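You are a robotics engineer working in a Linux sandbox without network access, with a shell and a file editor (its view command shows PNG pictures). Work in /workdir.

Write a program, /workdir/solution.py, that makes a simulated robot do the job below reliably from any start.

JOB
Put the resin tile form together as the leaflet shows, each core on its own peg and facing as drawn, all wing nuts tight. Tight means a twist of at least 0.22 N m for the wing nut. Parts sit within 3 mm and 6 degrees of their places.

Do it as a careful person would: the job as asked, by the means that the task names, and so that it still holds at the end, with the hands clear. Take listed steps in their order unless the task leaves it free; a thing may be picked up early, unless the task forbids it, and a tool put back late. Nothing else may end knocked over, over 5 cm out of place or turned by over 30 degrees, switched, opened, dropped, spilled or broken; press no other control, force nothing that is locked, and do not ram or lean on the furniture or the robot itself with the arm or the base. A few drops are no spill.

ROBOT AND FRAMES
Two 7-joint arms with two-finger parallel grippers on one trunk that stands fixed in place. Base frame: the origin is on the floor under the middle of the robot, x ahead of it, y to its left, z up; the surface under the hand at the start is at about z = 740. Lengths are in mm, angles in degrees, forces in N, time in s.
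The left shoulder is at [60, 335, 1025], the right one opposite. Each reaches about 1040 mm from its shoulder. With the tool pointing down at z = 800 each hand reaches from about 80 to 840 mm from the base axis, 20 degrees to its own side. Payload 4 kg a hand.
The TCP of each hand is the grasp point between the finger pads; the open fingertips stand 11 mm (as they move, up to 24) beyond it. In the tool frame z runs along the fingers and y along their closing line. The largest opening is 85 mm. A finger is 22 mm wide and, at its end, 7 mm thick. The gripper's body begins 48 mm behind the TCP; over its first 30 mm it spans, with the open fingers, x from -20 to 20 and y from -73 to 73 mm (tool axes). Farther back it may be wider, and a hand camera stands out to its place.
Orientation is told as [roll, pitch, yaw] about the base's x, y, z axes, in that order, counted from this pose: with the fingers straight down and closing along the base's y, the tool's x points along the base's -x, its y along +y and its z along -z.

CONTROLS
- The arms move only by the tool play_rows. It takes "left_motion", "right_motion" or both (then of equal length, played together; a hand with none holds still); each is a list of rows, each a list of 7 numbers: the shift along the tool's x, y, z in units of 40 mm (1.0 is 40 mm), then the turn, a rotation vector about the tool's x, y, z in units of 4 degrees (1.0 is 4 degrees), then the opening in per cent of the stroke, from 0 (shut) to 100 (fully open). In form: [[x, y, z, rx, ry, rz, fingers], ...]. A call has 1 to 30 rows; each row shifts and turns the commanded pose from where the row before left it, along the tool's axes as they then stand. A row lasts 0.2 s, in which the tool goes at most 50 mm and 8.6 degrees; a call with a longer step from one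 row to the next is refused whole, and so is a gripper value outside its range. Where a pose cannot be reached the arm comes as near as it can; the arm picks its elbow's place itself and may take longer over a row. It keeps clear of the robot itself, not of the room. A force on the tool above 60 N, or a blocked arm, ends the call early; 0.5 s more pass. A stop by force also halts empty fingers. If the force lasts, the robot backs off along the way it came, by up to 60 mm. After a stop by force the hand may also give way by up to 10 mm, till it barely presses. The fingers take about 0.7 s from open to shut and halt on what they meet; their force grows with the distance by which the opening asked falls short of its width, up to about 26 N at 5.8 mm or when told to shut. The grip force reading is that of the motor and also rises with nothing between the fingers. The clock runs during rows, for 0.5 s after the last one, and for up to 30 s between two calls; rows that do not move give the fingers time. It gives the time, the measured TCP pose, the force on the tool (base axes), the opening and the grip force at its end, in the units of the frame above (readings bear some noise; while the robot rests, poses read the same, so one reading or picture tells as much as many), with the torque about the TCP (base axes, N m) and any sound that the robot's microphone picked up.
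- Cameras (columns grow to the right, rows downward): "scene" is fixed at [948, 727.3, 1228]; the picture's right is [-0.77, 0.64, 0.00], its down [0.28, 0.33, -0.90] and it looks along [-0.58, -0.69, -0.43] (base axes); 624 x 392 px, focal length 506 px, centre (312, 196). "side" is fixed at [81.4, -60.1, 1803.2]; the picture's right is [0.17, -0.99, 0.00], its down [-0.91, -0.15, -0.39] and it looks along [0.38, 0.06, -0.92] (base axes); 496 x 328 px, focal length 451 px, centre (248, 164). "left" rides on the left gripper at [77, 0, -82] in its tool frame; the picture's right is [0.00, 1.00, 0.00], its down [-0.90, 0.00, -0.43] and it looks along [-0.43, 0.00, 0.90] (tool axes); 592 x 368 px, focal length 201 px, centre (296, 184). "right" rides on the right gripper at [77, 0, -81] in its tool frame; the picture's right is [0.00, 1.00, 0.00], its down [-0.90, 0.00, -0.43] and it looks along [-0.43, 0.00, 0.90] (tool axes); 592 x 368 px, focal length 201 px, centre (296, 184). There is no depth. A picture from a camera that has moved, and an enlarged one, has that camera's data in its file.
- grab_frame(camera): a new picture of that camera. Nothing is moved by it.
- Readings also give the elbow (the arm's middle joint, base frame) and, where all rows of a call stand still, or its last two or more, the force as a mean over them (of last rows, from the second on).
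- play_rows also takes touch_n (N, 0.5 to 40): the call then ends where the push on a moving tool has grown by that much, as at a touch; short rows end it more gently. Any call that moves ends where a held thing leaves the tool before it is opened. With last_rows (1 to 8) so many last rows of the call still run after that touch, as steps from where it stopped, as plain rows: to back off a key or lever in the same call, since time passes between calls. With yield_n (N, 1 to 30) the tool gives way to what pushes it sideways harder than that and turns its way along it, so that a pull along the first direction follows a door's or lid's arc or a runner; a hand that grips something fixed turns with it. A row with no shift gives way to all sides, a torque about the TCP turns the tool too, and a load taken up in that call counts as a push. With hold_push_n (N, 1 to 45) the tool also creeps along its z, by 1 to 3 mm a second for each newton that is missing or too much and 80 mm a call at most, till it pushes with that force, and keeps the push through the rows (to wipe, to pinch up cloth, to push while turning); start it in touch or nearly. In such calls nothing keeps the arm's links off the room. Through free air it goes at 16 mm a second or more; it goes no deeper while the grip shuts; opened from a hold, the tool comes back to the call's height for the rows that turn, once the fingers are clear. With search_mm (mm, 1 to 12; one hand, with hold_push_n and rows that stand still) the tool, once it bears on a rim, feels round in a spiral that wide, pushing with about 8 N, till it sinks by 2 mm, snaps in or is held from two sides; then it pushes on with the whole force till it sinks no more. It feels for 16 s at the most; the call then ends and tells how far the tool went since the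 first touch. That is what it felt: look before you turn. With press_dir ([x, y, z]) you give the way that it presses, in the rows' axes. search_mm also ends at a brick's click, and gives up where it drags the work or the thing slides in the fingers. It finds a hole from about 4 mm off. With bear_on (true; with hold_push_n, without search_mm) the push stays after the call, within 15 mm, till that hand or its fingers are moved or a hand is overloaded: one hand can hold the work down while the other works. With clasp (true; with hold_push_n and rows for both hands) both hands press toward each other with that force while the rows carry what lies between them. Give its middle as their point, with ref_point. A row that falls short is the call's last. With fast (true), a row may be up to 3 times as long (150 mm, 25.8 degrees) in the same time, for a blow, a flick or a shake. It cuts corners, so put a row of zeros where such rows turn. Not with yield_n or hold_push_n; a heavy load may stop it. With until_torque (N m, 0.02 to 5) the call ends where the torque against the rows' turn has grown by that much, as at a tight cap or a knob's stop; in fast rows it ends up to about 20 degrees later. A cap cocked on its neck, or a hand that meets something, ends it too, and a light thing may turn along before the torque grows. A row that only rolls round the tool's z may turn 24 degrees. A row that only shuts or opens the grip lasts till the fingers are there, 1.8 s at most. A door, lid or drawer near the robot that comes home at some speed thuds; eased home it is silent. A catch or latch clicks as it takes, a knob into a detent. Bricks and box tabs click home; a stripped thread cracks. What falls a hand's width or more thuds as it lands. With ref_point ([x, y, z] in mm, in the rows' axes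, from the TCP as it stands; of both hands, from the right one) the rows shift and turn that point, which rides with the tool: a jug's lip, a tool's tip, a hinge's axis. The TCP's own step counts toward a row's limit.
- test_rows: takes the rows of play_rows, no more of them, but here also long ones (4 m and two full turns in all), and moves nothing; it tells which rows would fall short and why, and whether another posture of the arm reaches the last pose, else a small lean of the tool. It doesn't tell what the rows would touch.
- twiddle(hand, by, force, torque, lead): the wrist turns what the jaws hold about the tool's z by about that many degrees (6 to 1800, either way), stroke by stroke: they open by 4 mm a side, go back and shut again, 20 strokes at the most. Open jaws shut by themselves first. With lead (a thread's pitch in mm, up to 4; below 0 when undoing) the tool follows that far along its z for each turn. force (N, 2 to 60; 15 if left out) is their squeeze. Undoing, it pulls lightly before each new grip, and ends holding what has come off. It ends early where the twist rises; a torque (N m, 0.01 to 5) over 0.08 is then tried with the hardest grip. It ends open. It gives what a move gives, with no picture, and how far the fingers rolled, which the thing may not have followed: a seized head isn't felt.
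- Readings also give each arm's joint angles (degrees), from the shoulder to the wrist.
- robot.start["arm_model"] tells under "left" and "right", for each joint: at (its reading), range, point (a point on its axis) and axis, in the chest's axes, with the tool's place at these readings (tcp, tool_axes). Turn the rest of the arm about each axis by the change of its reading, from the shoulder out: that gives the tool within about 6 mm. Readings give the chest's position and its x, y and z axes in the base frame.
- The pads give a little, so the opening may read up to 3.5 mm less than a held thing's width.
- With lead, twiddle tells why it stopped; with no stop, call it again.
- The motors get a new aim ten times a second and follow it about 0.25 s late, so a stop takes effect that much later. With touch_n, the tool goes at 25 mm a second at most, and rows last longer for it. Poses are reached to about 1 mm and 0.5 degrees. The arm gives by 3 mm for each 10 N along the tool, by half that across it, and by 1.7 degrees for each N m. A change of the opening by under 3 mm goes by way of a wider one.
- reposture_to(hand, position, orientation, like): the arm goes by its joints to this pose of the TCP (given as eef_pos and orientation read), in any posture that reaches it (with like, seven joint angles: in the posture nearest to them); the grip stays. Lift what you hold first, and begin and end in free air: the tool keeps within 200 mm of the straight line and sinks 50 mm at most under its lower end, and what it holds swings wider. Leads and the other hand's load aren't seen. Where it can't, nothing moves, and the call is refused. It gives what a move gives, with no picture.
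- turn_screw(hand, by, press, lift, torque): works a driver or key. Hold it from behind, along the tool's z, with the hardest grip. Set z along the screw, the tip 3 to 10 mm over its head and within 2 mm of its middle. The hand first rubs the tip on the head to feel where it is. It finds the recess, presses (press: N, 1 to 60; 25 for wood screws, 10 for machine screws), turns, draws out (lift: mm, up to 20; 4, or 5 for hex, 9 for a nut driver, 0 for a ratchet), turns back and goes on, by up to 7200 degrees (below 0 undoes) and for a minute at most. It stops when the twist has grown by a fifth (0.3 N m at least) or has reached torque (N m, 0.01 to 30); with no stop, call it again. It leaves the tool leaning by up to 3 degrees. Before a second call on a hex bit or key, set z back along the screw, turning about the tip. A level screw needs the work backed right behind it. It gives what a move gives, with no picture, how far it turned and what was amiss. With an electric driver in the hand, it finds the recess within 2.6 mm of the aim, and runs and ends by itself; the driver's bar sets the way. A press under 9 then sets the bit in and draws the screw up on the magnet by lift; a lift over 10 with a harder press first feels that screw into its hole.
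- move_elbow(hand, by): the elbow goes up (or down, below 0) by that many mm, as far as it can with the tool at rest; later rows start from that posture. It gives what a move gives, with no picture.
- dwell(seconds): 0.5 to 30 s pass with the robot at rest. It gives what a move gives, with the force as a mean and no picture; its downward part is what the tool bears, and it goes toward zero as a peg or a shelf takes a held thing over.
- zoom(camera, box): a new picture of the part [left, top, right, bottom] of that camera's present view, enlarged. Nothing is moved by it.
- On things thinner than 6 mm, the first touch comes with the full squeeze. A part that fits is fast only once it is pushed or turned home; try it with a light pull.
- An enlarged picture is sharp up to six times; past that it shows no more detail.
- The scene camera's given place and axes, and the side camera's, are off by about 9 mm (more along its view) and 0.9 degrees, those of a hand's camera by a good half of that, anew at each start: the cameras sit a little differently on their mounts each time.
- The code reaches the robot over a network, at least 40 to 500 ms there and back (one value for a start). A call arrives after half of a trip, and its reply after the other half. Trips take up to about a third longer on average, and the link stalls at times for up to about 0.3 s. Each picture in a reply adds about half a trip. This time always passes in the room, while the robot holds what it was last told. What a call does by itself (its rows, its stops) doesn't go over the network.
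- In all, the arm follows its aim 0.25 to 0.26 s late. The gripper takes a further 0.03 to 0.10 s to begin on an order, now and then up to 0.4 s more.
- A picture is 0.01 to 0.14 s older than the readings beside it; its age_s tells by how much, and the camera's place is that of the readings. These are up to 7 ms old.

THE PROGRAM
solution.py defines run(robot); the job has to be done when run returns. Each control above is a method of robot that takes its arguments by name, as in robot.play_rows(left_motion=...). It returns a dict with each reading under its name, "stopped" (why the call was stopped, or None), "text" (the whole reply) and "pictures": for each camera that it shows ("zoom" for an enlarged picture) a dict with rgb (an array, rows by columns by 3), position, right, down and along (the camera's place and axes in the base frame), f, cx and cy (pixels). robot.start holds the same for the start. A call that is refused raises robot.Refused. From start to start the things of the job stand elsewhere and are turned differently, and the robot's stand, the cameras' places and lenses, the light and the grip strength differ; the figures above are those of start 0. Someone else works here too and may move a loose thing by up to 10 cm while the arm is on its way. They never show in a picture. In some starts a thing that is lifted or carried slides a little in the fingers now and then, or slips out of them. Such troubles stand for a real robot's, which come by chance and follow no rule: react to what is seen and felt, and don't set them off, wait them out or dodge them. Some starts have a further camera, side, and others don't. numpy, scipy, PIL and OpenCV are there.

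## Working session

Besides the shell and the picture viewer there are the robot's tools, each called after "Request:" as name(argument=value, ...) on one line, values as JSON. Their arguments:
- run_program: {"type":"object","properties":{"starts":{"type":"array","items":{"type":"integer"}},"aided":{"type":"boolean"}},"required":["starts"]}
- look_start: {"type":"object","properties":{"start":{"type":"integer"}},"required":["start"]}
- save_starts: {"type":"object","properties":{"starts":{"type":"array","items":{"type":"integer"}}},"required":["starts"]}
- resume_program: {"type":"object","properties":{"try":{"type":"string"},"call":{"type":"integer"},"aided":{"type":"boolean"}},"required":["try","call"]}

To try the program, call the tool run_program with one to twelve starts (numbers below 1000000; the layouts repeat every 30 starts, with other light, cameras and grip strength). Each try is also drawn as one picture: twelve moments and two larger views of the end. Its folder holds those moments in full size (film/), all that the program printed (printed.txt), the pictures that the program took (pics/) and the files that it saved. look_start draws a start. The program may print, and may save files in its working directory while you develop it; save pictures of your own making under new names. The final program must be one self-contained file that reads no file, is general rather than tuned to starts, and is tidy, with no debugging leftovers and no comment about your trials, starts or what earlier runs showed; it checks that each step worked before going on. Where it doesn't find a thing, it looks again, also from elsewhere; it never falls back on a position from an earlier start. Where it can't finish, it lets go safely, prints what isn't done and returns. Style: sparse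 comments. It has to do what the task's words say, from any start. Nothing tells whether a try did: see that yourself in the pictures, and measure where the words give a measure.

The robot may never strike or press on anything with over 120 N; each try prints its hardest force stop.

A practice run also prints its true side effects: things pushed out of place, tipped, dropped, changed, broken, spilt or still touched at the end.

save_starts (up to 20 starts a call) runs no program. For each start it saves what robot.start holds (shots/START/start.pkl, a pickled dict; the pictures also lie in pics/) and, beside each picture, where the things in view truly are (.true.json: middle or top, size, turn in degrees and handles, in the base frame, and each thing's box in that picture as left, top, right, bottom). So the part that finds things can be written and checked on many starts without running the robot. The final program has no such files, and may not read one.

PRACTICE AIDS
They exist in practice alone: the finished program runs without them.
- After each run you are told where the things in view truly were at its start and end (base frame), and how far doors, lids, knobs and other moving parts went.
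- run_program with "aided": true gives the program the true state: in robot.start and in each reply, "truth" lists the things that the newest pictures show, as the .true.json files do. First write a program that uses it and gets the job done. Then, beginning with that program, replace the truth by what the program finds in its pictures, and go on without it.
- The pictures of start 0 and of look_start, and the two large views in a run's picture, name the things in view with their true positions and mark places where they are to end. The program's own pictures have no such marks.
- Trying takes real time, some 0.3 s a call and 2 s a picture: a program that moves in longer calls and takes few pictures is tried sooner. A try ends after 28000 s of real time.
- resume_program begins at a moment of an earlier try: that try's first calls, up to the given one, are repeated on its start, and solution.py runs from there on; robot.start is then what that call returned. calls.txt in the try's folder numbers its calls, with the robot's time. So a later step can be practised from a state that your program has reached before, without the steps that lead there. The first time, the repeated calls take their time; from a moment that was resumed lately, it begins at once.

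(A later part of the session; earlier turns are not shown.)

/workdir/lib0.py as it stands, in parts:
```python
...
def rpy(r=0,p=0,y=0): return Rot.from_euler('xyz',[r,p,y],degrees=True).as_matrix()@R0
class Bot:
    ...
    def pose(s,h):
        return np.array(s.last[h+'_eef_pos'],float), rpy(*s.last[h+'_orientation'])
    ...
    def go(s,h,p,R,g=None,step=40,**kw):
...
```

Request:
run_program(starts=[0], aided=true)

```text
start 0: the program ran to its end; ended at 5 s after 8 calls; force stops 0; side effects: none; picture: runs/003_start0/film.png
truly, at the start (base frame, mm): floor liner middle [442.0, 315.0, 766.0], turned 0.0 degrees; grooved wall middle [442.0, 195.0, 772.0], turned 0.0 degrees; clamp bar middle [354.0, 425.0, 758.0], turned 61.0 degrees; grooved wall middle [442.0, 247.0, 772.0], turned 0.0 degrees; clamp bar middle [620.0, 294.0, 745.0], turned 6.0 degrees; divider middle [537.0, -205.0, 768.0], turned -90.0 degrees; divider middle [537.0, -247.0, 768.0], turned -90.0 degrees; divider middle [537.0, -289.0, 768.0], turned -90.0 degrees; divider middle [537.0, -331.0, 768.0], turned -90.0 degrees; divider middle [537.0, -373.0, 768.0], turned -90.0 degrees; red triangle core middle [424.0, -456.0, 760.0], turned 162.0 degrees; green round core middle [590.0, 37.0, 775.0], turned -147.0 degrees; yellow diamond core middle [620.0, -302.0, 760.0], turned 128.0 degrees; blue cross core middle [306.0, -271.0, 775.0], turned -19.0 degrees; wing nut middle [325.0, -457.0, 749.0], turned -52.0 degrees; wing nut middle [525.0, -439.0, 746.0], turned -152.0 degrees
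truly, at the end (base frame, mm): floor liner middle [442.0, 315.0, 766.0], turned 0.0 degrees; grooved wall middle [442.0, 195.0, 772.0], turned 0.0 degrees; clamp bar middle [354.0, 425.0, 758.0], turned 61.0 degrees; grooved wall middle [442.0, 247.0, 772.0], turned 0.0 degrees; clamp bar middle [620.0, 294.0, 745.0], turned 6.0 degrees; divider middle [537.0, -205.0, 768.0], turned -90.0 degrees; divider middle [537.0, -247.0, 768.0], turned -90.0 degrees; divider middle [537.0, -289.0, 768.0], turned -90.0 degrees; divider middle [537.0, -331.0, 768.0], turned -90.0 degrees; divider middle [537.0, -373.0, 768.0], turned -90.0 degrees; red triangle core middle [424.0, -456.0, 760.0], turned 162.0 degrees; green round core middle [590.0, 37.0, 775.0], turned -147.0 degrees; yellow diamond core middle [620.0, -302.0, 760.0], turned 128.0 degrees; blue cross core middle [306.0, -271.0, 775.0], turned -19.0 degrees; wing nut middle [325.0, -457.0, 749.0], turned -52.0 degrees; wing nut middle [525.0, -439.0, 746.0], turned -152.0 degrees
eft [ 620    0 1020] [620.5, -0.7, 1021.0] [0.0, -30.1, -0.2] None 3.5 [] 1.2
t: 3.5
left_eef_pos: [620.5, -0.7, 1021.0]
left_orientation: [0.0, -30.1, -0.2]
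left_ft_force: [0.7, 0.3, 0.0]
left_wrist_torque: [0.01, 0.01, -0.02]
left_grip_width: 85.3
left_gripper_force: 0.0
left_joint angles: [24.2, 34.7, -26.5, 74.6, 42.8, 57.3, 117.8]
left_elbow: [275.7, 239.3, 1370.8]
right_eef_pos: [400.7, -349.8, 1072.0]
right_orientation: [0.0, 0.0, 0.0]
right_ft_force: [0.5, 0.1, -0.6]
right_wrist_torque: [-0.02, 0.01, 0.01]
right_grip_width: 85.1
right_gripper_force: 0.1
right_joint angles: [-64.6, 30.4, -94.8, 95.5, 30.4, 87.7, 147.7]
right_elbow: [138.4, -524.0, 1393.2]
left joints allow a turn about the tool's z of: [60.0, -360.0]
chest position: [0.0, -0.0, 1024.7]
chest axes: [[1.0, -0.0001, 0.0], [0.0001, 1.0, 0.0], [0.0, 0.0, 1.0]]
taken dict_keys(['stopped', 'text', 'taken', 'truth', 'pictures'])
1.42 times; it has an f, cx and cy of its own {'position': array([ 5.1360e+02, -1.0000e+00,  1.0526e+03]), 'right': array([ 3.1e-03,  1.0e+00, -7.0e-04]), 'down': array([ 0.5664, -0.0012,  0.8241]), 'along': array([ 0.8241, -0.003 , -0.5664]), 'f': 284.1, 'cx': 296.0, 'cy': 203.8, 'age_s': 0.021, 'rgb': (368, 592, 3)}
3.68 times; it has an f, cx and cy of its own {'position': array([ 5.1360e+02, -9.0000e-01,  1.0524e+03]), 'right': array([ 3.1e-03,  1.0e+00, -6.0e-04]), 'down': array([ 0.5665, -0.0014,  0.824 ]), 'along': array([ 0.824 , -0.0029, -0.5665]), 'f': 738.7, 'cx': 465.3, 'cy': 456.3, 'age_s': 0.03, 'rgb': (368, 592, 3)}
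2.96 times; it has an f, cx and cy of its own {'position': array([ 5.1350e+02, -9.0000e-01,  1.0524e+03]), 'right': array([ 3.1e-03,  1.0e+00, -6.0e-04]), 'down': array([ 0.5665, -0.0013,  0.824 ]), 'along': array([ 0.824 , -0.0029, -0.5665]), 'f': 594.2, 'cx': 284.2, 'cy': 403.0, 'age_s': 0.025, 'rgb': (368, 592, 3)}
1.00 times; it has an f, cx and cy of its own {'position': array([ 5.1360e+02, -9.0000e-01,  1.0525e+03]), 'right': array([ 3.1e-03,  1.0e+00, -7.0e-04]), 'down': array([ 0.5665, -0.0013,  0.824 ]), 'along': array([ 0.824 , -0.0029, -0.5665]), 'f': 200.7, 'cx': 296.0, 'cy': 184.0, 'age_s': 0.044, 'rgb': (368, 592, 3)}
5.92 times; it has an f, cx and cy of its own {'position': array([ 5.1360e+02, -9.0000e-01,  1.0525e+03]), 'right': array([ 3.e-03,  1.e+00, -7.e-04]), 'down': array([ 0.5665, -0.0013,  0.8241]), 'along': array([ 0.8241, -0.0029, -0.5665]), 'f': 1188.3, 'cx': 0.0, 'cy': 0.5, 'age_s': 0.04, 'rgb': (368, 592, 3)}
```

```bash
cd /workdir; ls -R runs/003_start0; cat runs/003_start0/calls.txt | cut -c1-300; head -c 600 runs/003_start0/printed.txt
```

```text
runs/003_start0:
calls.txt
film
film.png
pics
printed.txt
solution.py

runs/003_start0/film:
00_0s.png
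01_0s.png
02_0s.png
03_0s.png
04_0s.png
05_0s.png
06_5s.png
07_5s.png
08_5s.png
09_5s.png
10_5s.png
11_5s.png

runs/003_start0/pics:
000_left.json
000_left.png
000_right.json
000_right.png
000_scene.json
000_scene.png
000_side.json
000_side.png
003_left.json
003_left.png
004_zoom.json
004_zoom.png
005_zoom.json
005_zoom.png
006_zoom.json
006_zoom.png
007_zoom.json
007_zoom.png
008_zoom.json
008_zoom.png
1 1.7 s play_rows
2 3.5 s play_rows
3 3.7 s grab_frame
4 3.9 s zoom
5 4.2 s zoom
6 4.5 s zoom
7 4.7 s zoom
8 4.9 s zoom
[{'name': 'floor liner', 'centre': [442.0, 315.0, 766.0], 'size': [212.0, 54.0, 8.0], 'yaw': 0.0, 'tilt': 0, 'foot_top_z': [762.0, 770.0]}, {'name': 'grooved wall', 'centre': [442.0, 195.0, 772.0], 'size': [260.0, 16.0, 34.0], 'yaw': 0.0, 'tilt': 0, 'foot_top_z': [755.0, 789.0]}, {'name': 'clamp bar', 'centre': [354.0, 425.0, 758.0], 'size': [22.0, 100.0, 10.0], 'yaw': 61.0, 'tilt': 25, 'foot_top_z': [740.0, 777.0]}, {'name': 'grooved wall', 'centre': [442.0, 247.0, 772.0], 'size': [260.0, 16.0, 34.0], 'yaw': 0.0, 'tilt': 0, 'foot_top_z': [755.0, 789.0]}, {'name': 'clamp bar', 'centre': [620.0
```

View /workdir/runs/003_start0/pics/003_left.png

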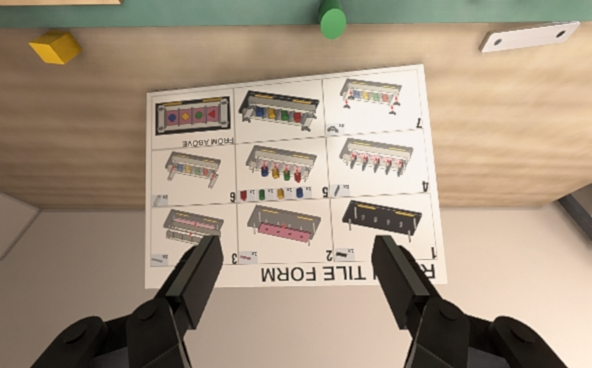

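View /workdir/runs/003_start0/film.png

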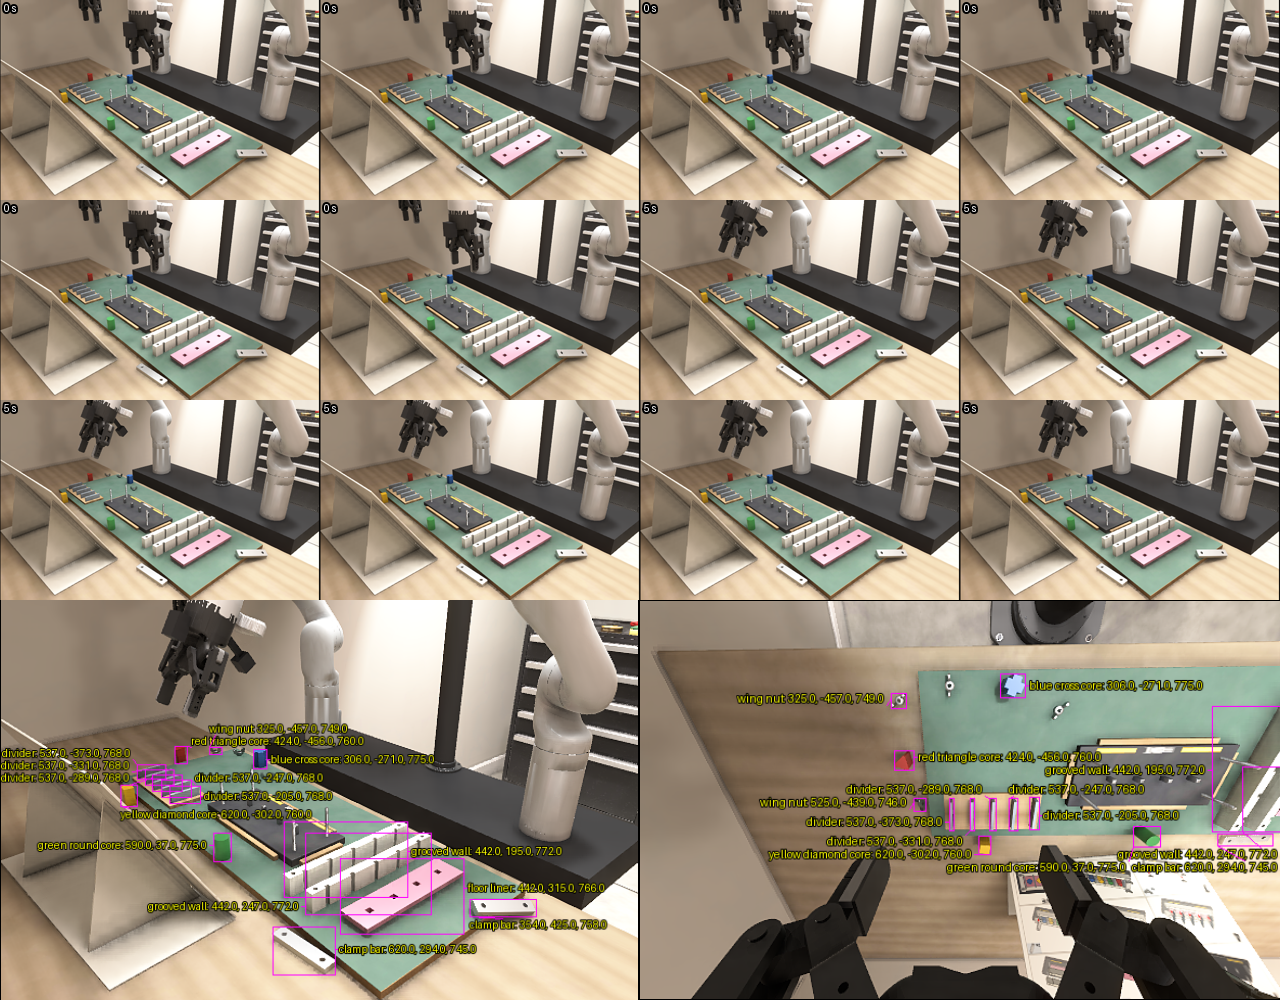

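```bash
cd /workdir; cat lib0.py > solution.py; cat >> solution.py <<'E'
def run(robot):
    b=Bot(robot)
    b.go('right',[400,-350,1072],rpy())
    b.go('left',[620,0,1020],rpy(0,-30,0))
    for cy in [226,166,106]:
      for cx in [380,285,192]:
        r=robot.zoom(camera='left',box=[cx-52,cy-34,cx+52,cy+34])
    b.go('left',[640,0,1020],rpy(0,-15,0))
    b.go('left',[450,0,900],rpy(0,25,0))
    robot.grab_frame(camera='left')
    for cx in [150,296,440]:
        robot.zoom(camera='left',box=[cx-100,110,cx+100,260])
    b.go('left',[450,250,900],rpy(0,25,0))
    robot.grab_frame(camera='left')
    for cy in [70,190]:
        robot.zoom(camera='left',box=[150,cy-70,450,cy+70])
    b.go('right',[480,-330,900],rpy(0,25,0))
    robot.grab_frame(camera='right')
E
```

```text
(no output)
```

Request:
run_program(starts=[0])

```text
start 0: the program ran to its end; ended at 14 s after 23 calls; force stops 0; side effects: none; picture: runs/004_start0/film.png
truly, at the start (base frame, mm): floor liner middle [442.0, 315.0, 766.0], turned 0.0 degrees; grooved wall middle [442.0, 195.0, 772.0], turned 0.0 degrees; clamp bar middle [354.0, 425.0, 758.0], turned 61.0 degrees; grooved wall middle [442.0, 247.0, 772.0], turned 0.0 degrees; clamp bar middle [620.0, 294.0, 745.0], turned 6.0 degrees; divider middle [537.0, -205.0, 768.0], turned -90.0 degrees; divider middle [537.0, -247.0, 768.0], turned -90.0 degrees; divider middle [537.0, -289.0, 768.0], turned -90.0 degrees; divider middle [537.0, -331.0, 768.0], turned -90.0 degrees; divider middle [537.0, -373.0, 768.0], turned -90.0 degrees; red triangle core middle [424.0, -456.0, 760.0], turned 162.0 degrees; green round core middle [590.0, 37.0, 775.0], turned -147.0 degrees; yellow diamond core middle [620.0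, -302.0, 760.0], turned 128.0 degrees; blue cross core middle [306.0, -271.0, 775.0], turned -19.0 degrees; wing nut middle [325.0, -457.0, 749.0], turned -52.0 degrees; wing nut middle [525.0, -439.0, 746.0], turned -152.0 degrees
truly, at the end (base frame, mm): floor liner middle [442.0, 315.0, 766.0], turned 0.0 degrees; grooved wall middle [442.0, 195.0, 772.0], turned 0.0 degrees; clamp bar middle [354.0, 425.0, 758.0], turned 61.0 degrees; grooved wall middle [442.0, 247.0, 772.0], turned 0.0 degrees; clamp bar middle [620.0, 294.0, 745.0], turned 6.0 degrees; divider middle [537.0, -205.0, 768.0], turned -90.0 degrees; divider middle [537.0, -247.0, 768.0], turned -90.0 degrees; divider middle [537.0, -289.0, 768.0], turned -90.0 degrees; divider middle [537.0, -331.0, 768.0], turned -90.0 degrees; divider middle [537.0, -373.0, 768.0], turned -90.0 degrees; red triangle core middle [424.0, -456.0, 760.0], turned 162.0 degrees; green round core middle [590.0, 37.0, 775.0], turned -147.0 degrees; yellow diamond core middle [620.0, -302.0, 760.0], turned 128.0 degrees; blue cross core middle [306.0, -271.0, 775.0], turned -19.0 degrees; wing nut middle [325.0, -457.0, 749.0], turned -52.0 degrees; wing nut middle [525.0, -439.0, 746.0], turned -152.0 degrees
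go right [ 400 -350 1072] [400.3, -349.7, 1071.9] [0.1, -0.3, 0.1] None 1.2 [] 1.1
go left [ 620    0 1020] [620.8, -1.2, 1020.1] [0.0, -30.0, -0.1] None 2.9 [] 1.0
go left [ 640    0 1020] [638.8, 0.4, 1020.1] [0.0, -15.2, -0.1] None 6.3 [] 0.8
go left [450   0 900] [448.9, 0.5, 901.5] [-0.1, 25.2, -0.1] None 8.2 [] 1.5
go left [450 250 900] [451.2, 250.5, 899.0] [0.0, 25.0, 0.0] None 11.4 [] 1.3
go right [ 480 -330  900] [478.0, -330.7, 899.3] [0.1, 25.2, 0.1] None 13.8 [] 1.1
```

```bash
cd /workdir; cat > tmp/mm.py <<'E'
import sys,cv2,numpy as np,os
# usage: mm.py out cols scale rot files...
out,cols,sc,rot=sys.argv[1],int(sys.argv[2]),float(sys.argv[3]),int(sys.argv[4])
ims=[]
for f in sys.argv[5:]:
    im=cv2.imread(f)
    if rot: im=im[::-1,::-1].copy()
    if ims: im=cv2.resize(im,ims[0].shape[1::-1],interpolation=cv2.INTER_CUBIC if sc>1 else cv2.INTER_AREA)
    else: im=cv2.resize(im,None,fx=sc,fy=sc,interpolation=cv2.INTER_CUBIC if sc>1 else cv2.INTER_AREA)
    p=f.split('/')
    lab=os.path.basename(f)[:-4]
    if p[0]=='runs': lab=p[1].split('_')[-1][5:]+':'+lab
    cv2.putText(im,lab,(3,14),0,0.45,(0,0,0),3);cv2.putText(im,lab,(3,14),0,0.45,(0,255,255),1)
    ims.append(im)
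while len(ims)%cols: ims.append(np.zeros_like(ims[0]))
cv2.imwrite(out,np.vstack([np.hstack(ims[i:i+cols]) for i in range(0,len(ims),cols)]))
E
ls runs/004_start0/pics/*.png; P=runs/004_start0/pics; python3 tmp/mm.py tmp/a.png 3 1 1 $P/00[3-9]_zoom.png $P/01[01]_zoom.png;  python3 tmp/mm.py tmp/b.png 3 1 1 $P/01[2-9]*.png $P/02*.png
```

```text
runs/004_start0/pics/000_left.png
runs/004_start0/pics/000_right.png
runs/004_start0/pics/000_scene.png
runs/004_start0/pics/000_side.png
runs/004_start0/pics/003_zoom.png
runs/004_start0/pics/004_zoom.png
runs/004_start0/pics/005_zoom.png
runs/004_start0/pics/006_zoom.png
runs/004_start0/pics/007_zoom.png
runs/004_start0/pics/008_zoom.png
runs/004_start0/pics/009_zoom.png
runs/004_start0/pics/010_zoom.png
runs/004_start0/pics/011_zoom.png
runs/004_start0/pics/015_left.png
runs/004_start0/pics/016_zoom.png
runs/004_start0/pics/017_zoom.png
runs/004_start0/pics/018_zoom.png
runs/004_start0/pics/020_left.png
runs/004_start0/pics/022_zoom.png
runs/004_start0/pics/023_zoom.png
runs/004_start0/pics/025_right.png
```

View /workdir/tmp/a.png

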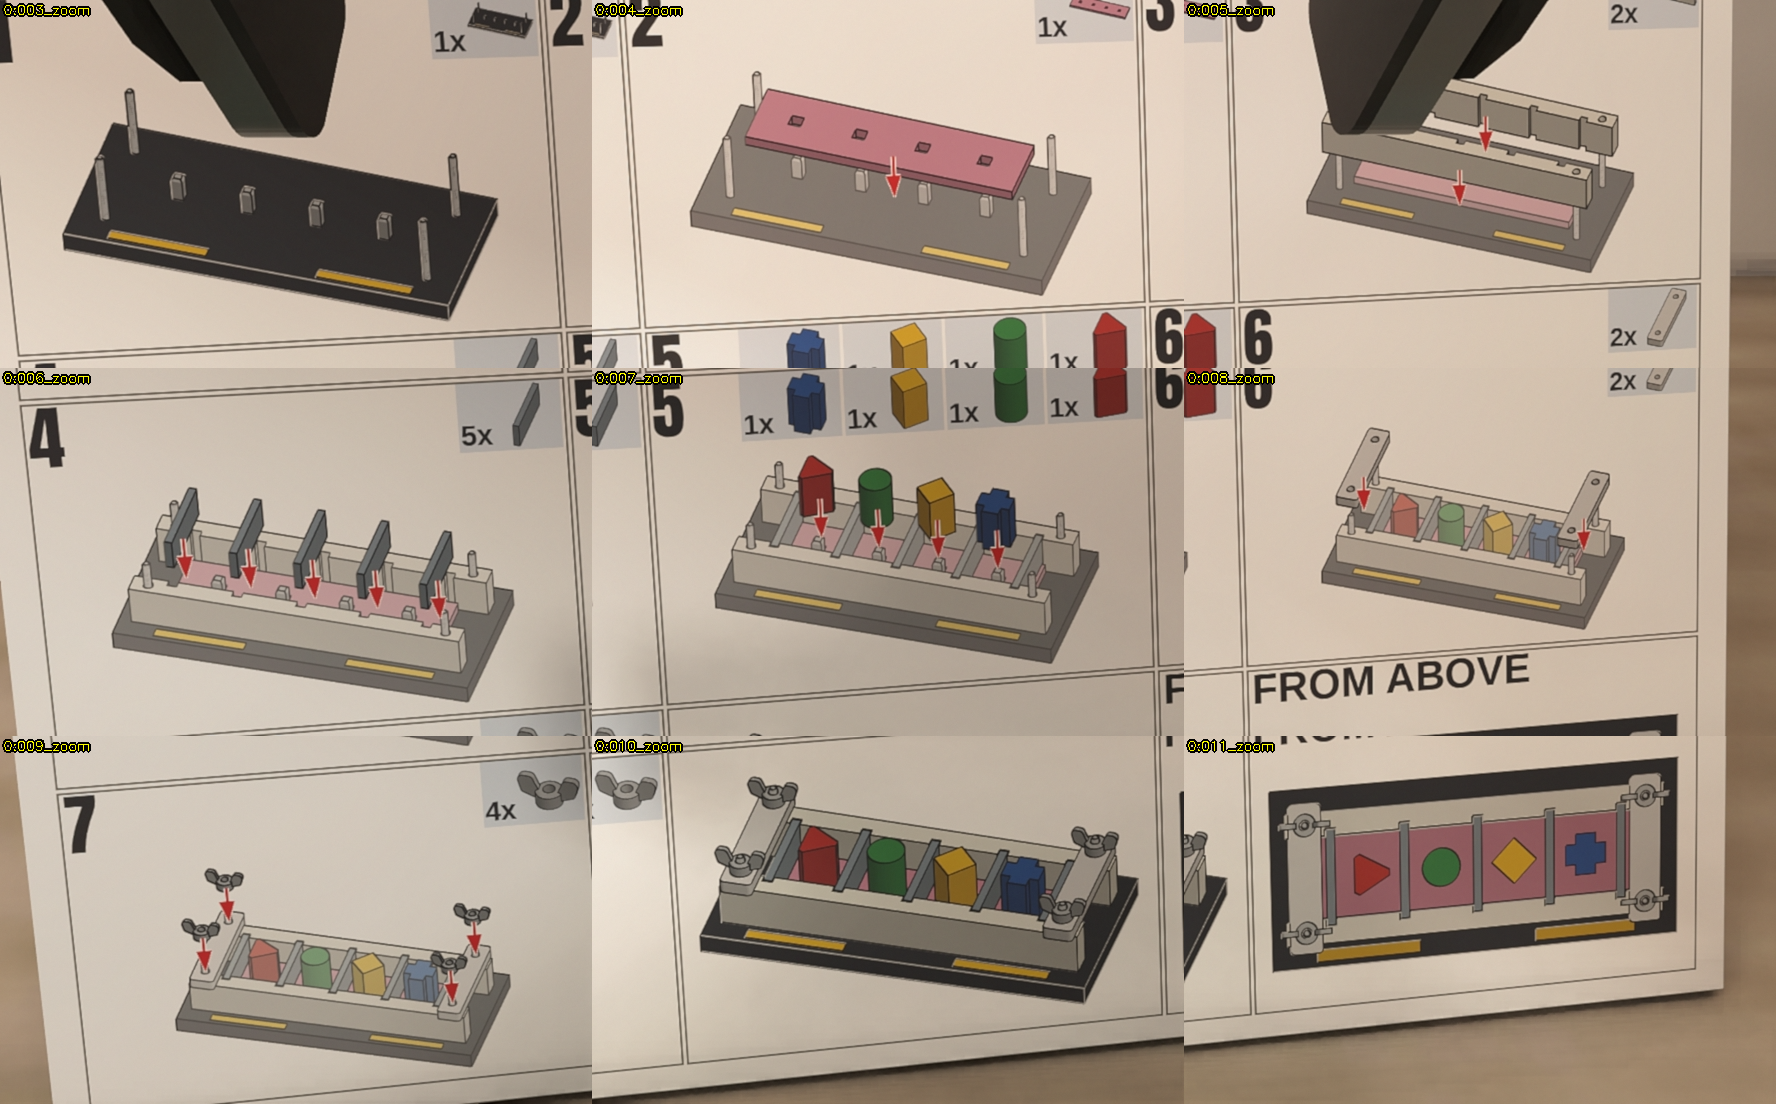

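View /workdir/tmp/b.png

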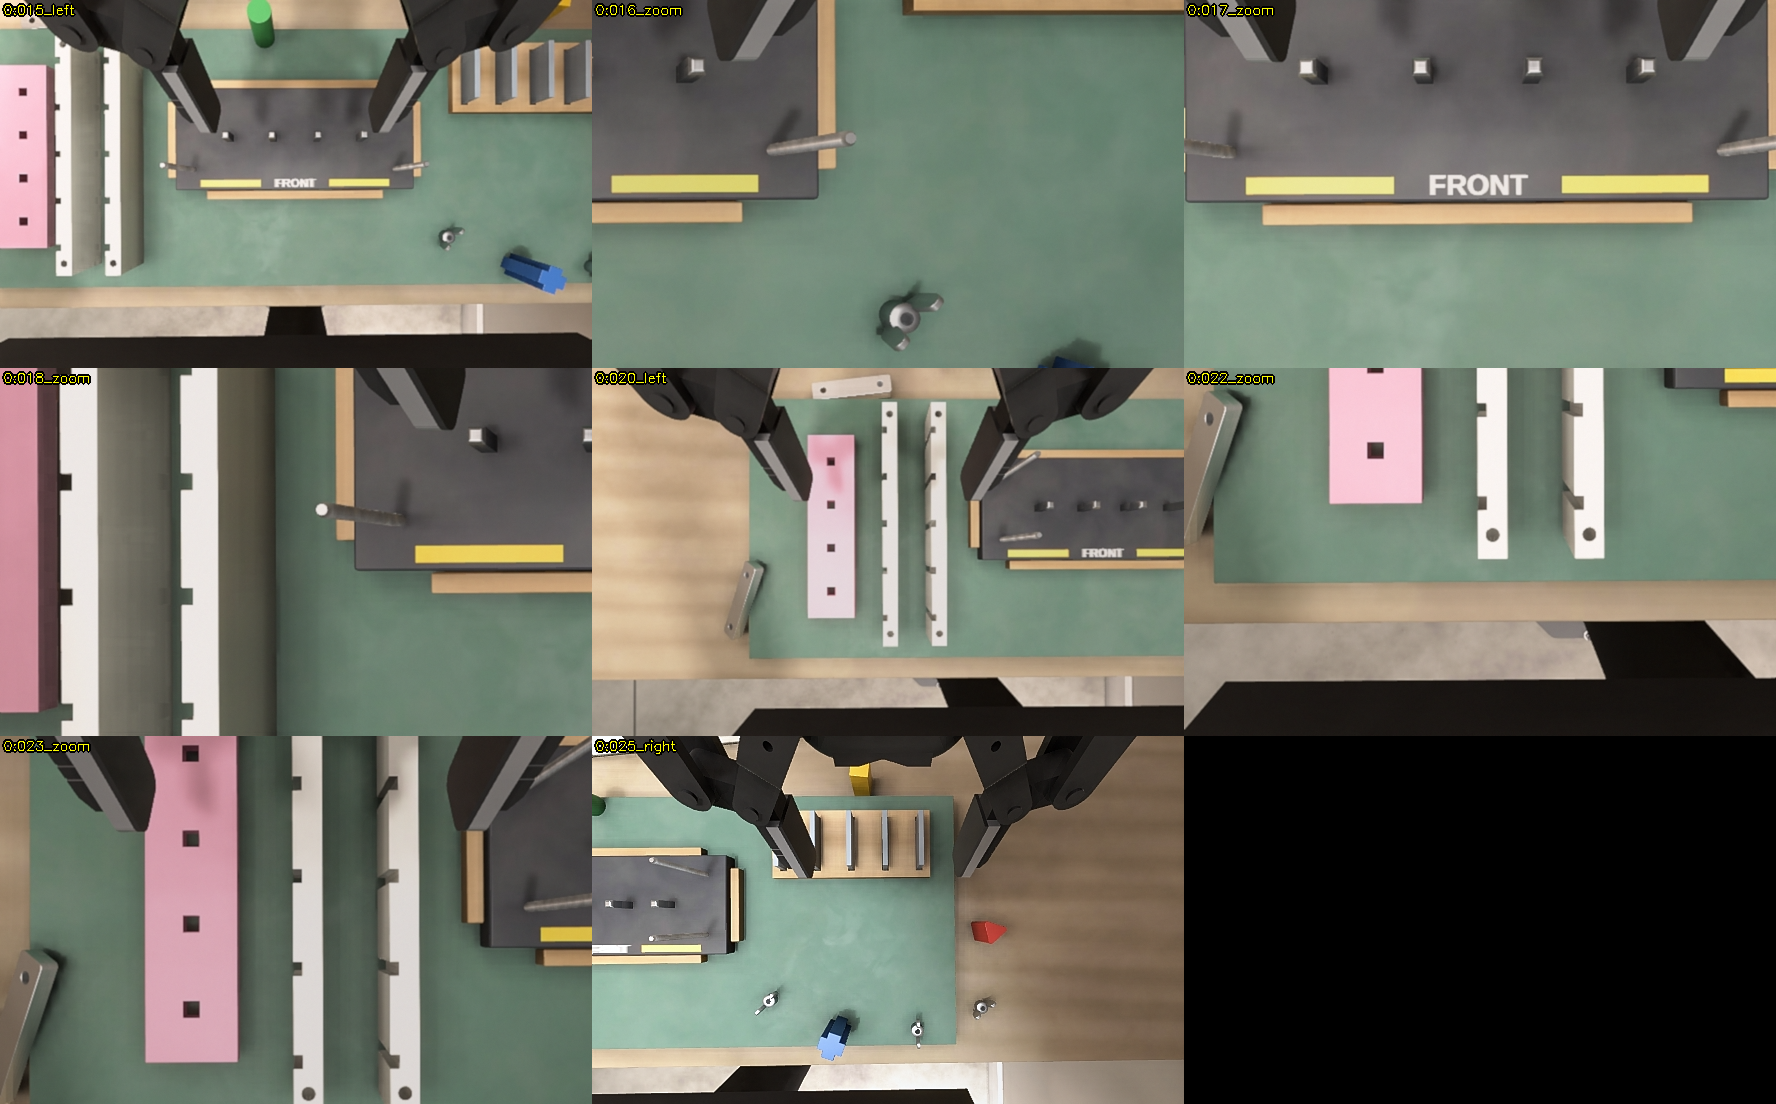

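View /workdir/tmp/m_right_1.png

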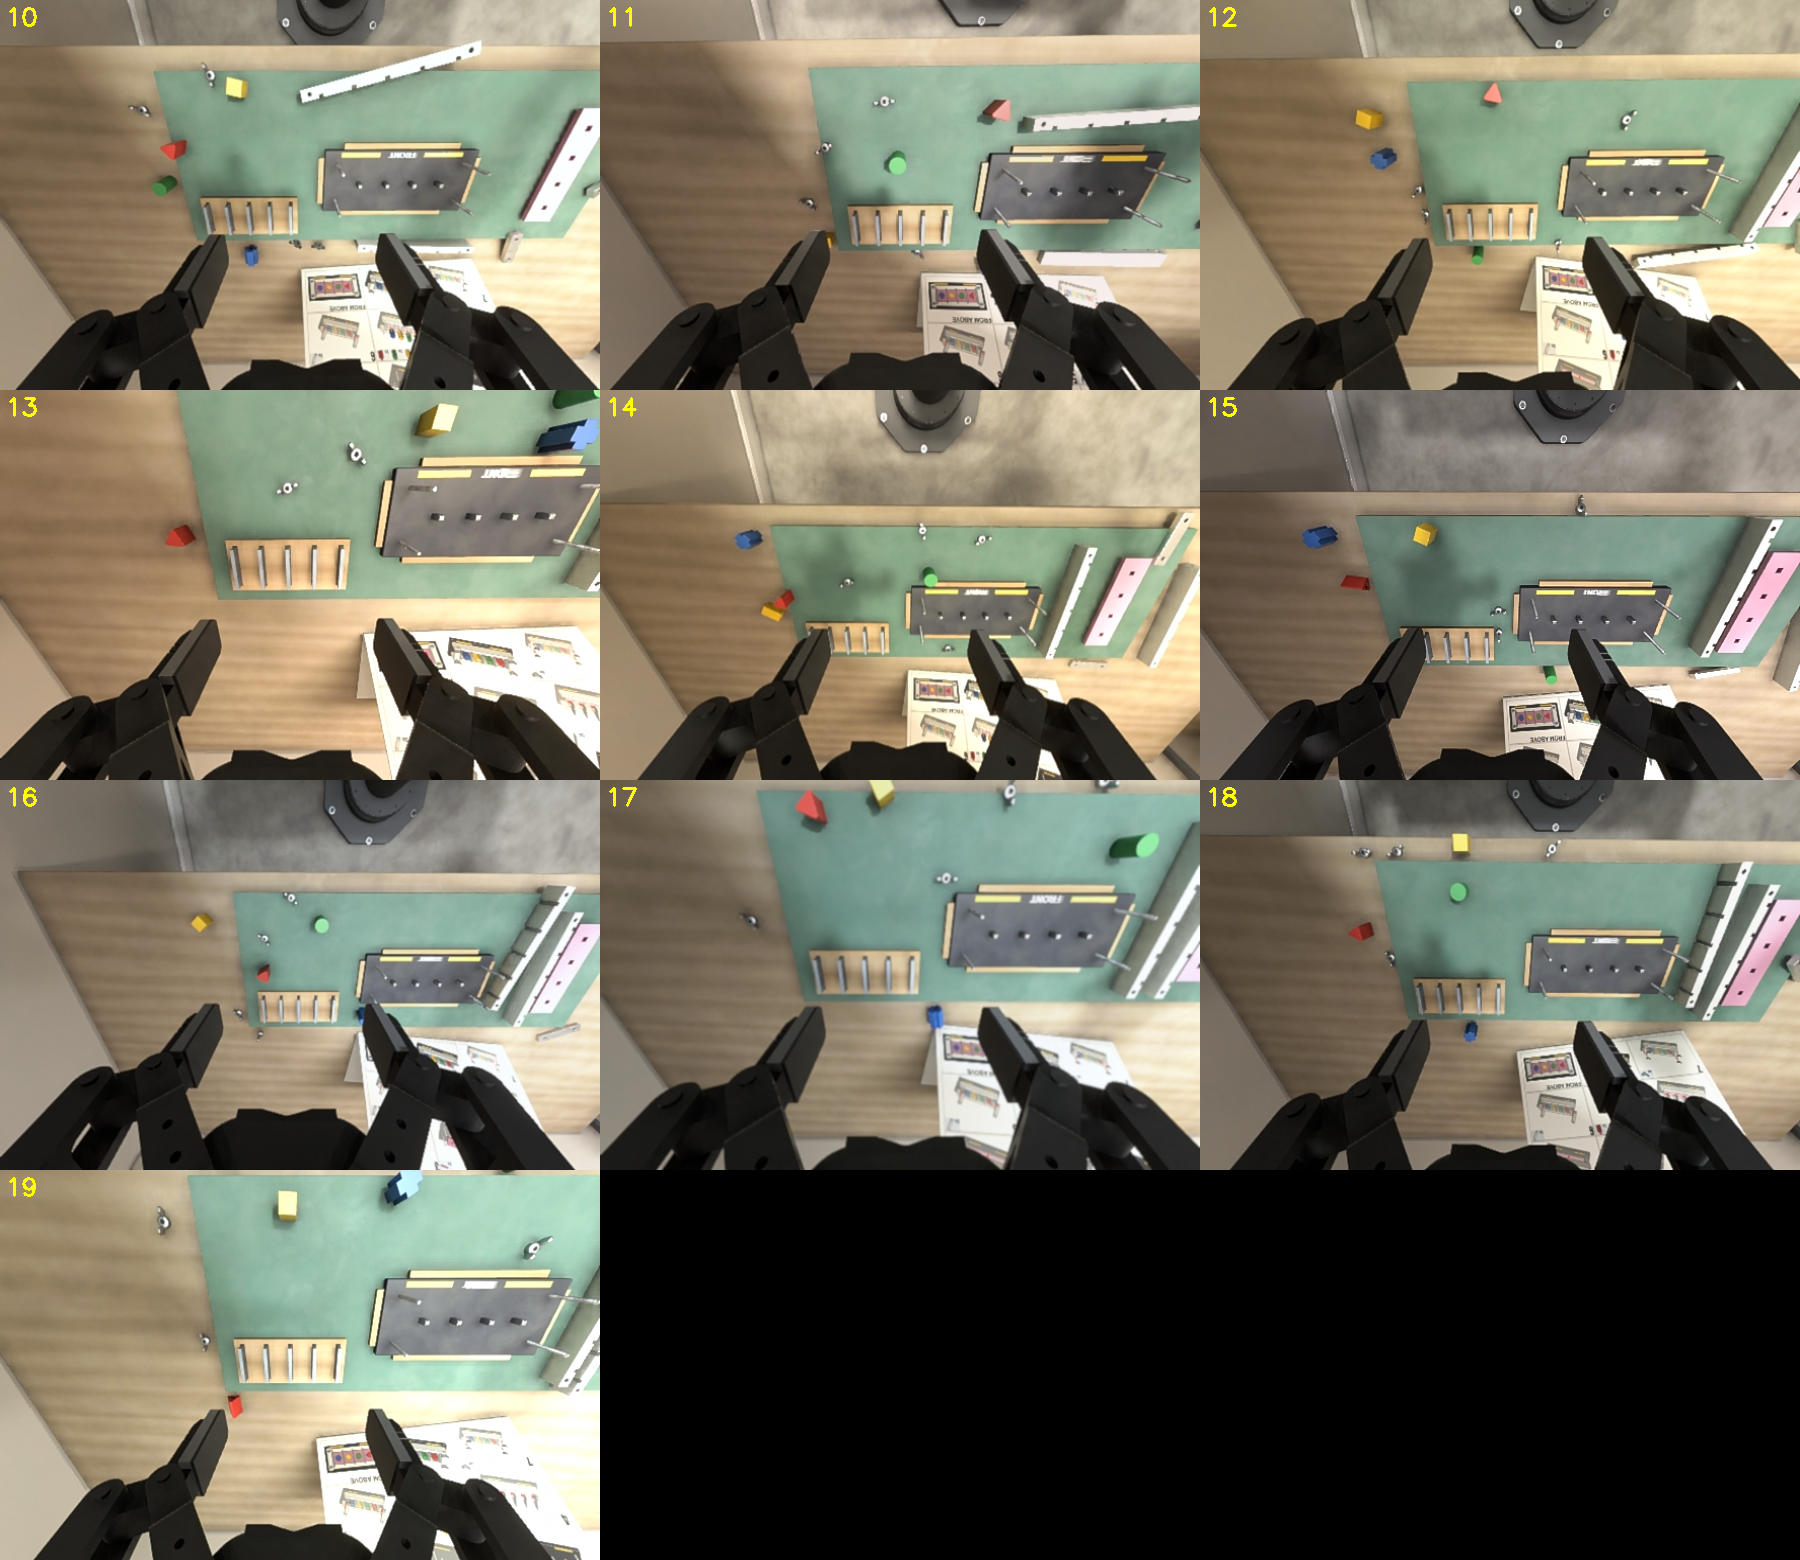

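```bash
cd /workdir; cat >> lib0.py <<'E'
CAMP=np.array([77.,0,-82]); 
CAMR=np.array([[0,1,0],[-.9026,0,-.4305],[-.4305,0,.9026]])
def look_pose(target,dist,R):
    along=R@CAMR[2]
    return np.array(target,float)-along*dist-R@CAMP
def zoom_at(b,h,target,half):
    p,R=b.pose(h); c=p+R@CAMP; q=CAMR@R.T@(np.array(target,float)-c)
    u,v=296+200.7*q[0]/q[2],184+200.7*q[1]/q[2]; w=max(49.4,200.7*half/q[2]); hh=w*368/592
    w=min(w,296);hh=min(hh,184)
    u=np.clip(u,w,592-w); v=np.clip(v,hh,368-hh)
    r=b.r.zoom(camera=h,box=[float(u-w),float(v-hh),float(u+w),float(v+hh)])
    pic=r['pictures']['zoom']; pic['tcp']=(p,R); pic['hand']=h
    return pic
E
cat lib0.py > solution.py; cat >> solution.py <<'E'
def run(robot):
    b=Bot(robot); pics=[]
    t0=time.time()
    C=np.array([452,0,770.])
    b.go('right',[400,-450,1072],rpy())
    for h,sg in (('left',1),('right',-1)):
        for (r,p,y,d) in [(0,25,0,300),(0,0,0,260),(25,15,0,280),(-25,15,0,280),(0,10,45,300),(0,15,90,330),(0,0,135,300),(0,10,180,270),(0,0,90,330),(0,0,0,400)]:
            R=rpy(r*sg,p,y*sg)
            P=look_pose(C,d,R)+R@np.array([-25,0,0])
            b.go(h,P,R,step=45)
            print(b.last[h+'_joint angles'],b.last.get(h+" joints allow a turn about the tool's z of"))
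            t=time.time(); pics.append(zoom_at(b,h,C,175)); print('zoom',time.time()-t)
        pics.append(zoom_at(b,h,b.pose(h)[0],110))
        if h=='left':
            for i in range(3):
                r=robot.play_rows(left_motion=[[0,0,0,0,0,0,100]]); print(r['left_eef_pos'],r['left_orientation'],r['t'])
            for i in range(4):
                r=robot.play_rows(left_motion=[[0.25/40,0,0,0,0,0,100]]); print('x',r['left_eef_pos'],r['left_orientation'],r['t'])
            r=robot.dwell(seconds=2); print(r['left_eef_pos'],r['left_orientation'],r['t'])
            b.last=r
        for g in (50,20,0):
            b.go(h,*b.pose(h),g=g); print(b.last[h+'_grip_width'],b.last[h+'_gripper_force']); pics.append(zoom_at(b,h,b.pose(h)[0],60))
        b.go(h,[400,450*sg,1072],rpy(),g=100)
    pickle.dump(pics,open('cal0.pkl','wb'))
    print('total',time.time()-t0)
E
```

```text
(no output)
```

Request:
run_program(starts=[0])

```text
start 0: the program ran to its end; ended at 82 s after 65 calls; force stops 0; side effects: none; picture: runs/005_start0/film.png
truly, at the start (base frame, mm): floor liner middle [442.0, 315.0, 766.0], turned 0.0 degrees; grooved wall middle [442.0, 195.0, 772.0], turned 0.0 degrees; clamp bar middle [354.0, 425.0, 758.0], turned 61.0 degrees; grooved wall middle [442.0, 247.0, 772.0], turned 0.0 degrees; clamp bar middle [620.0, 294.0, 745.0], turned 6.0 degrees; divider middle [537.0, -205.0, 768.0], turned -90.0 degrees; divider middle [537.0, -247.0, 768.0], turned -90.0 degrees; divider middle [537.0, -289.0, 768.0], turned -90.0 degrees; divider middle [537.0, -331.0, 768.0], turned -90.0 degrees; divider middle [537.0, -373.0, 768.0], turned -90.0 degrees; red triangle core middle [424.0, -456.0, 760.0], turned 162.0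 degrees; green round core middle [590.0, 37.0, 775.0], turned -147.0 degrees; yellow diamond core middle [620.0, -302.0, 760.0], turned 128.0 degrees; blue cross core middle [306.0, -271.0, 775.0], turned -19.0 degrees; wing nut middle [325.0, -457.0, 749.0], turned -52.0 degrees; wing nut middle [525.0, -439.0, 746.0], turned -152.0 degrees
truly, at the end (base frame, mm): floor liner middle [442.0, 315.0, 766.0], turned 0.0 degrees; grooved wall middle [442.0, 195.0, 772.0], turned 0.0 degrees; clamp bar middle [354.0, 425.0, 758.0], turned 61.0 degrees; grooved wall middle [442.0, 247.0, 772.0], turned 0.0 degrees; clamp bar middle [620.0, 294.0, 745.0], turned 6.0 degrees; divider middle [537.0, -205.0, 768.0], turned -90.0 degrees; divider middle [537.0, -247.0, 768.0], turned -90.0 degrees; divider middle [537.0, -289.0, 768.0], turned -90.0 degrees; divider middle [537.0, -331.0, 768.0], turned -90.0 degrees; divider middle [537.0, -373.0, 768.0], turned -90.0 degrees; red triangle core middle [424.0, -456.0, 760.0], turned 162.0 degrees; green round core middle [590.0, 37.0, 775.0], turned -147.0 degrees; yellow diamond core middle [620.0, -302.0, 760.0], turned 128.0 degrees; blue cross core middle [306.0, -271.0, 775.0], turned -19.0 degrees; wing nut middle [325.0, -457.0, 749.0], turned -52.0 degrees; wing nut middle [525.0, -439.0, 746.0], turned -152.0 degrees
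9e+03] [380.8, -0.2, 1049.1] [0.0, 0.2, 0.1] None 38.8 [] 1.6
42.2 0.1
go left [ 3.8080e+02 -2.0000e-01  1.0491e+03] [380.8, -0.2, 1049.0] [0.0, 0.2, 0.1] None 40.5 [] 0.7
17.2 0.1
go left [ 3.808e+02 -2.000e-01  1.049e+03] [380.8, -0.2, 1049.0] [0.0, 0.2, 0.1] None 42.0 [] 0.7
0.0 19.6
go left [ 400  450 1072] [400.0, 449.4, 1072.7] [-0.2, -0.1, 0.0] None 46.2 [] 2.9
go right [507.2   0.  952.6] [507.5, 1.2, 953.4] [-0.3, 25.3, -0.2] None 49.1 [] 2.2
[16.8, 65.8, -60.6, 34.7, 33.6, 111.7, 128.7] [330.0, -50.0]
zoom 0.9305860996246338
go right [442.1   0.  922.7] [442.4, -2.2, 921.4] [0.1, -0.5, -0.2] None 51.0 [] 1.0
[8.1, 47.2, -62.0, 84.6, 42.9, 73.5, 105.3] [360.0, -80.0]
zoom 0.8303415775299072
go right [474.1  72.2 924.3] [470.3, 63.6, 923.7] [-21.5, 13.2, 0.7] None 53.2 [] 1.3
[41.0, 67.6, -35.0, 24.0, 34.9, 117.2, 129.5] [320.0, -40.0]
zoom 0.977114200592041
go right [474.1 -72.2 924.3] [474.0, -72.0, 925.2] [24.6, 14.8, 0.0] None 55.8 [] 1.2
[-16.6, 48.8, -58.5, 87.1, 13.0, 62.1, 140.3] [360.0, -70.0]
zoom 0.8047313690185547
go right [456.3  -4.3 960.6] [456.7, -4.9, 960.8] [0.0, 10.0, -45.3] None 58.1 [] 1.1
[12.3, 38.1, -38.0, 77.4, 13.0, 71.5, 86.6] [310.0, -120.0]
zoom 0.942462682723999
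go right [452.  -17.2 988.9] [451.5, -16.9, 988.5] [-0.2, 15.4, -90.1] None 60.4 [] 1.2
[10.0, 26.6, -30.5, 89.2, 0.9, 58.3, 52.7] [280.0, -170.0]
zoom 1.2259712219238281
go right [471.2  19.2 958.8] [471.9, 19.1, 958.7] [0.0, -0.2, -135.2] None 62.7 [] 1.3
[33.5, 36.1, -12.1, 72.9, 7.4, 72.0, -0.8] [220.0, -210.0]
zoom 0.8837954998016357
go right [437.9  -0.  931.7] [436.9, -0.4, 931.3] [0.0, 10.4, -179.7] None 65.0 [] 1.2
[46.7, 27.0, 1.7, 94.4, 8.3, 51.5, -49.7] [180.0, -270.0]
zoom 0.9769134521484375
go right [452.   40.1 985.9] [452.9, 40.1, 985.9] [-0.1, 0.0, -90.0] None 68.5 [] 1.8
[30.8, 36.2, -23.2, 69.7, 13.7, 76.8, 37.0] [260.0, -160.0]
zoom 1.28092622756958
go right [ 381.8    0.  1049. ] [382.4, 0.7, 1049.5] [0.0, 0.1, -0.2] None 72.8 [] 2.0
[16.5, 28.4, -47.9, 78.0, 20.8, 82.6, 116.3] [320.0, -90.0]
zoom 0.9116823673248291
go right [3.8240e+02 7.0000e-01 1.0495e+03] [382.4, 0.8, 1049.7] [0.0, 0.1, -0.2] None 75.2 [] 1.0
42.0 0.1
go right [3.8240e+02 8.0000e-01 1.0497e+03] [382.4, 0.8, 1049.7] [0.0, 0.1, -0.2] None 76.6 [] 0.7
17.9 0.1
go right [3.8240e+02 8.0000e-01 1.0497e+03] [382.4, 0.8, 1049.7] [0.0, 0.1, -0.2] None 77.9 [] 0.7
0.0 21.6
go right [ 400 -450 1072] [402.1, -451.1, 1072.8] [0.4, -0.1, 0.2] None 81.5 [] 2.6
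total 79.23212933540344
```

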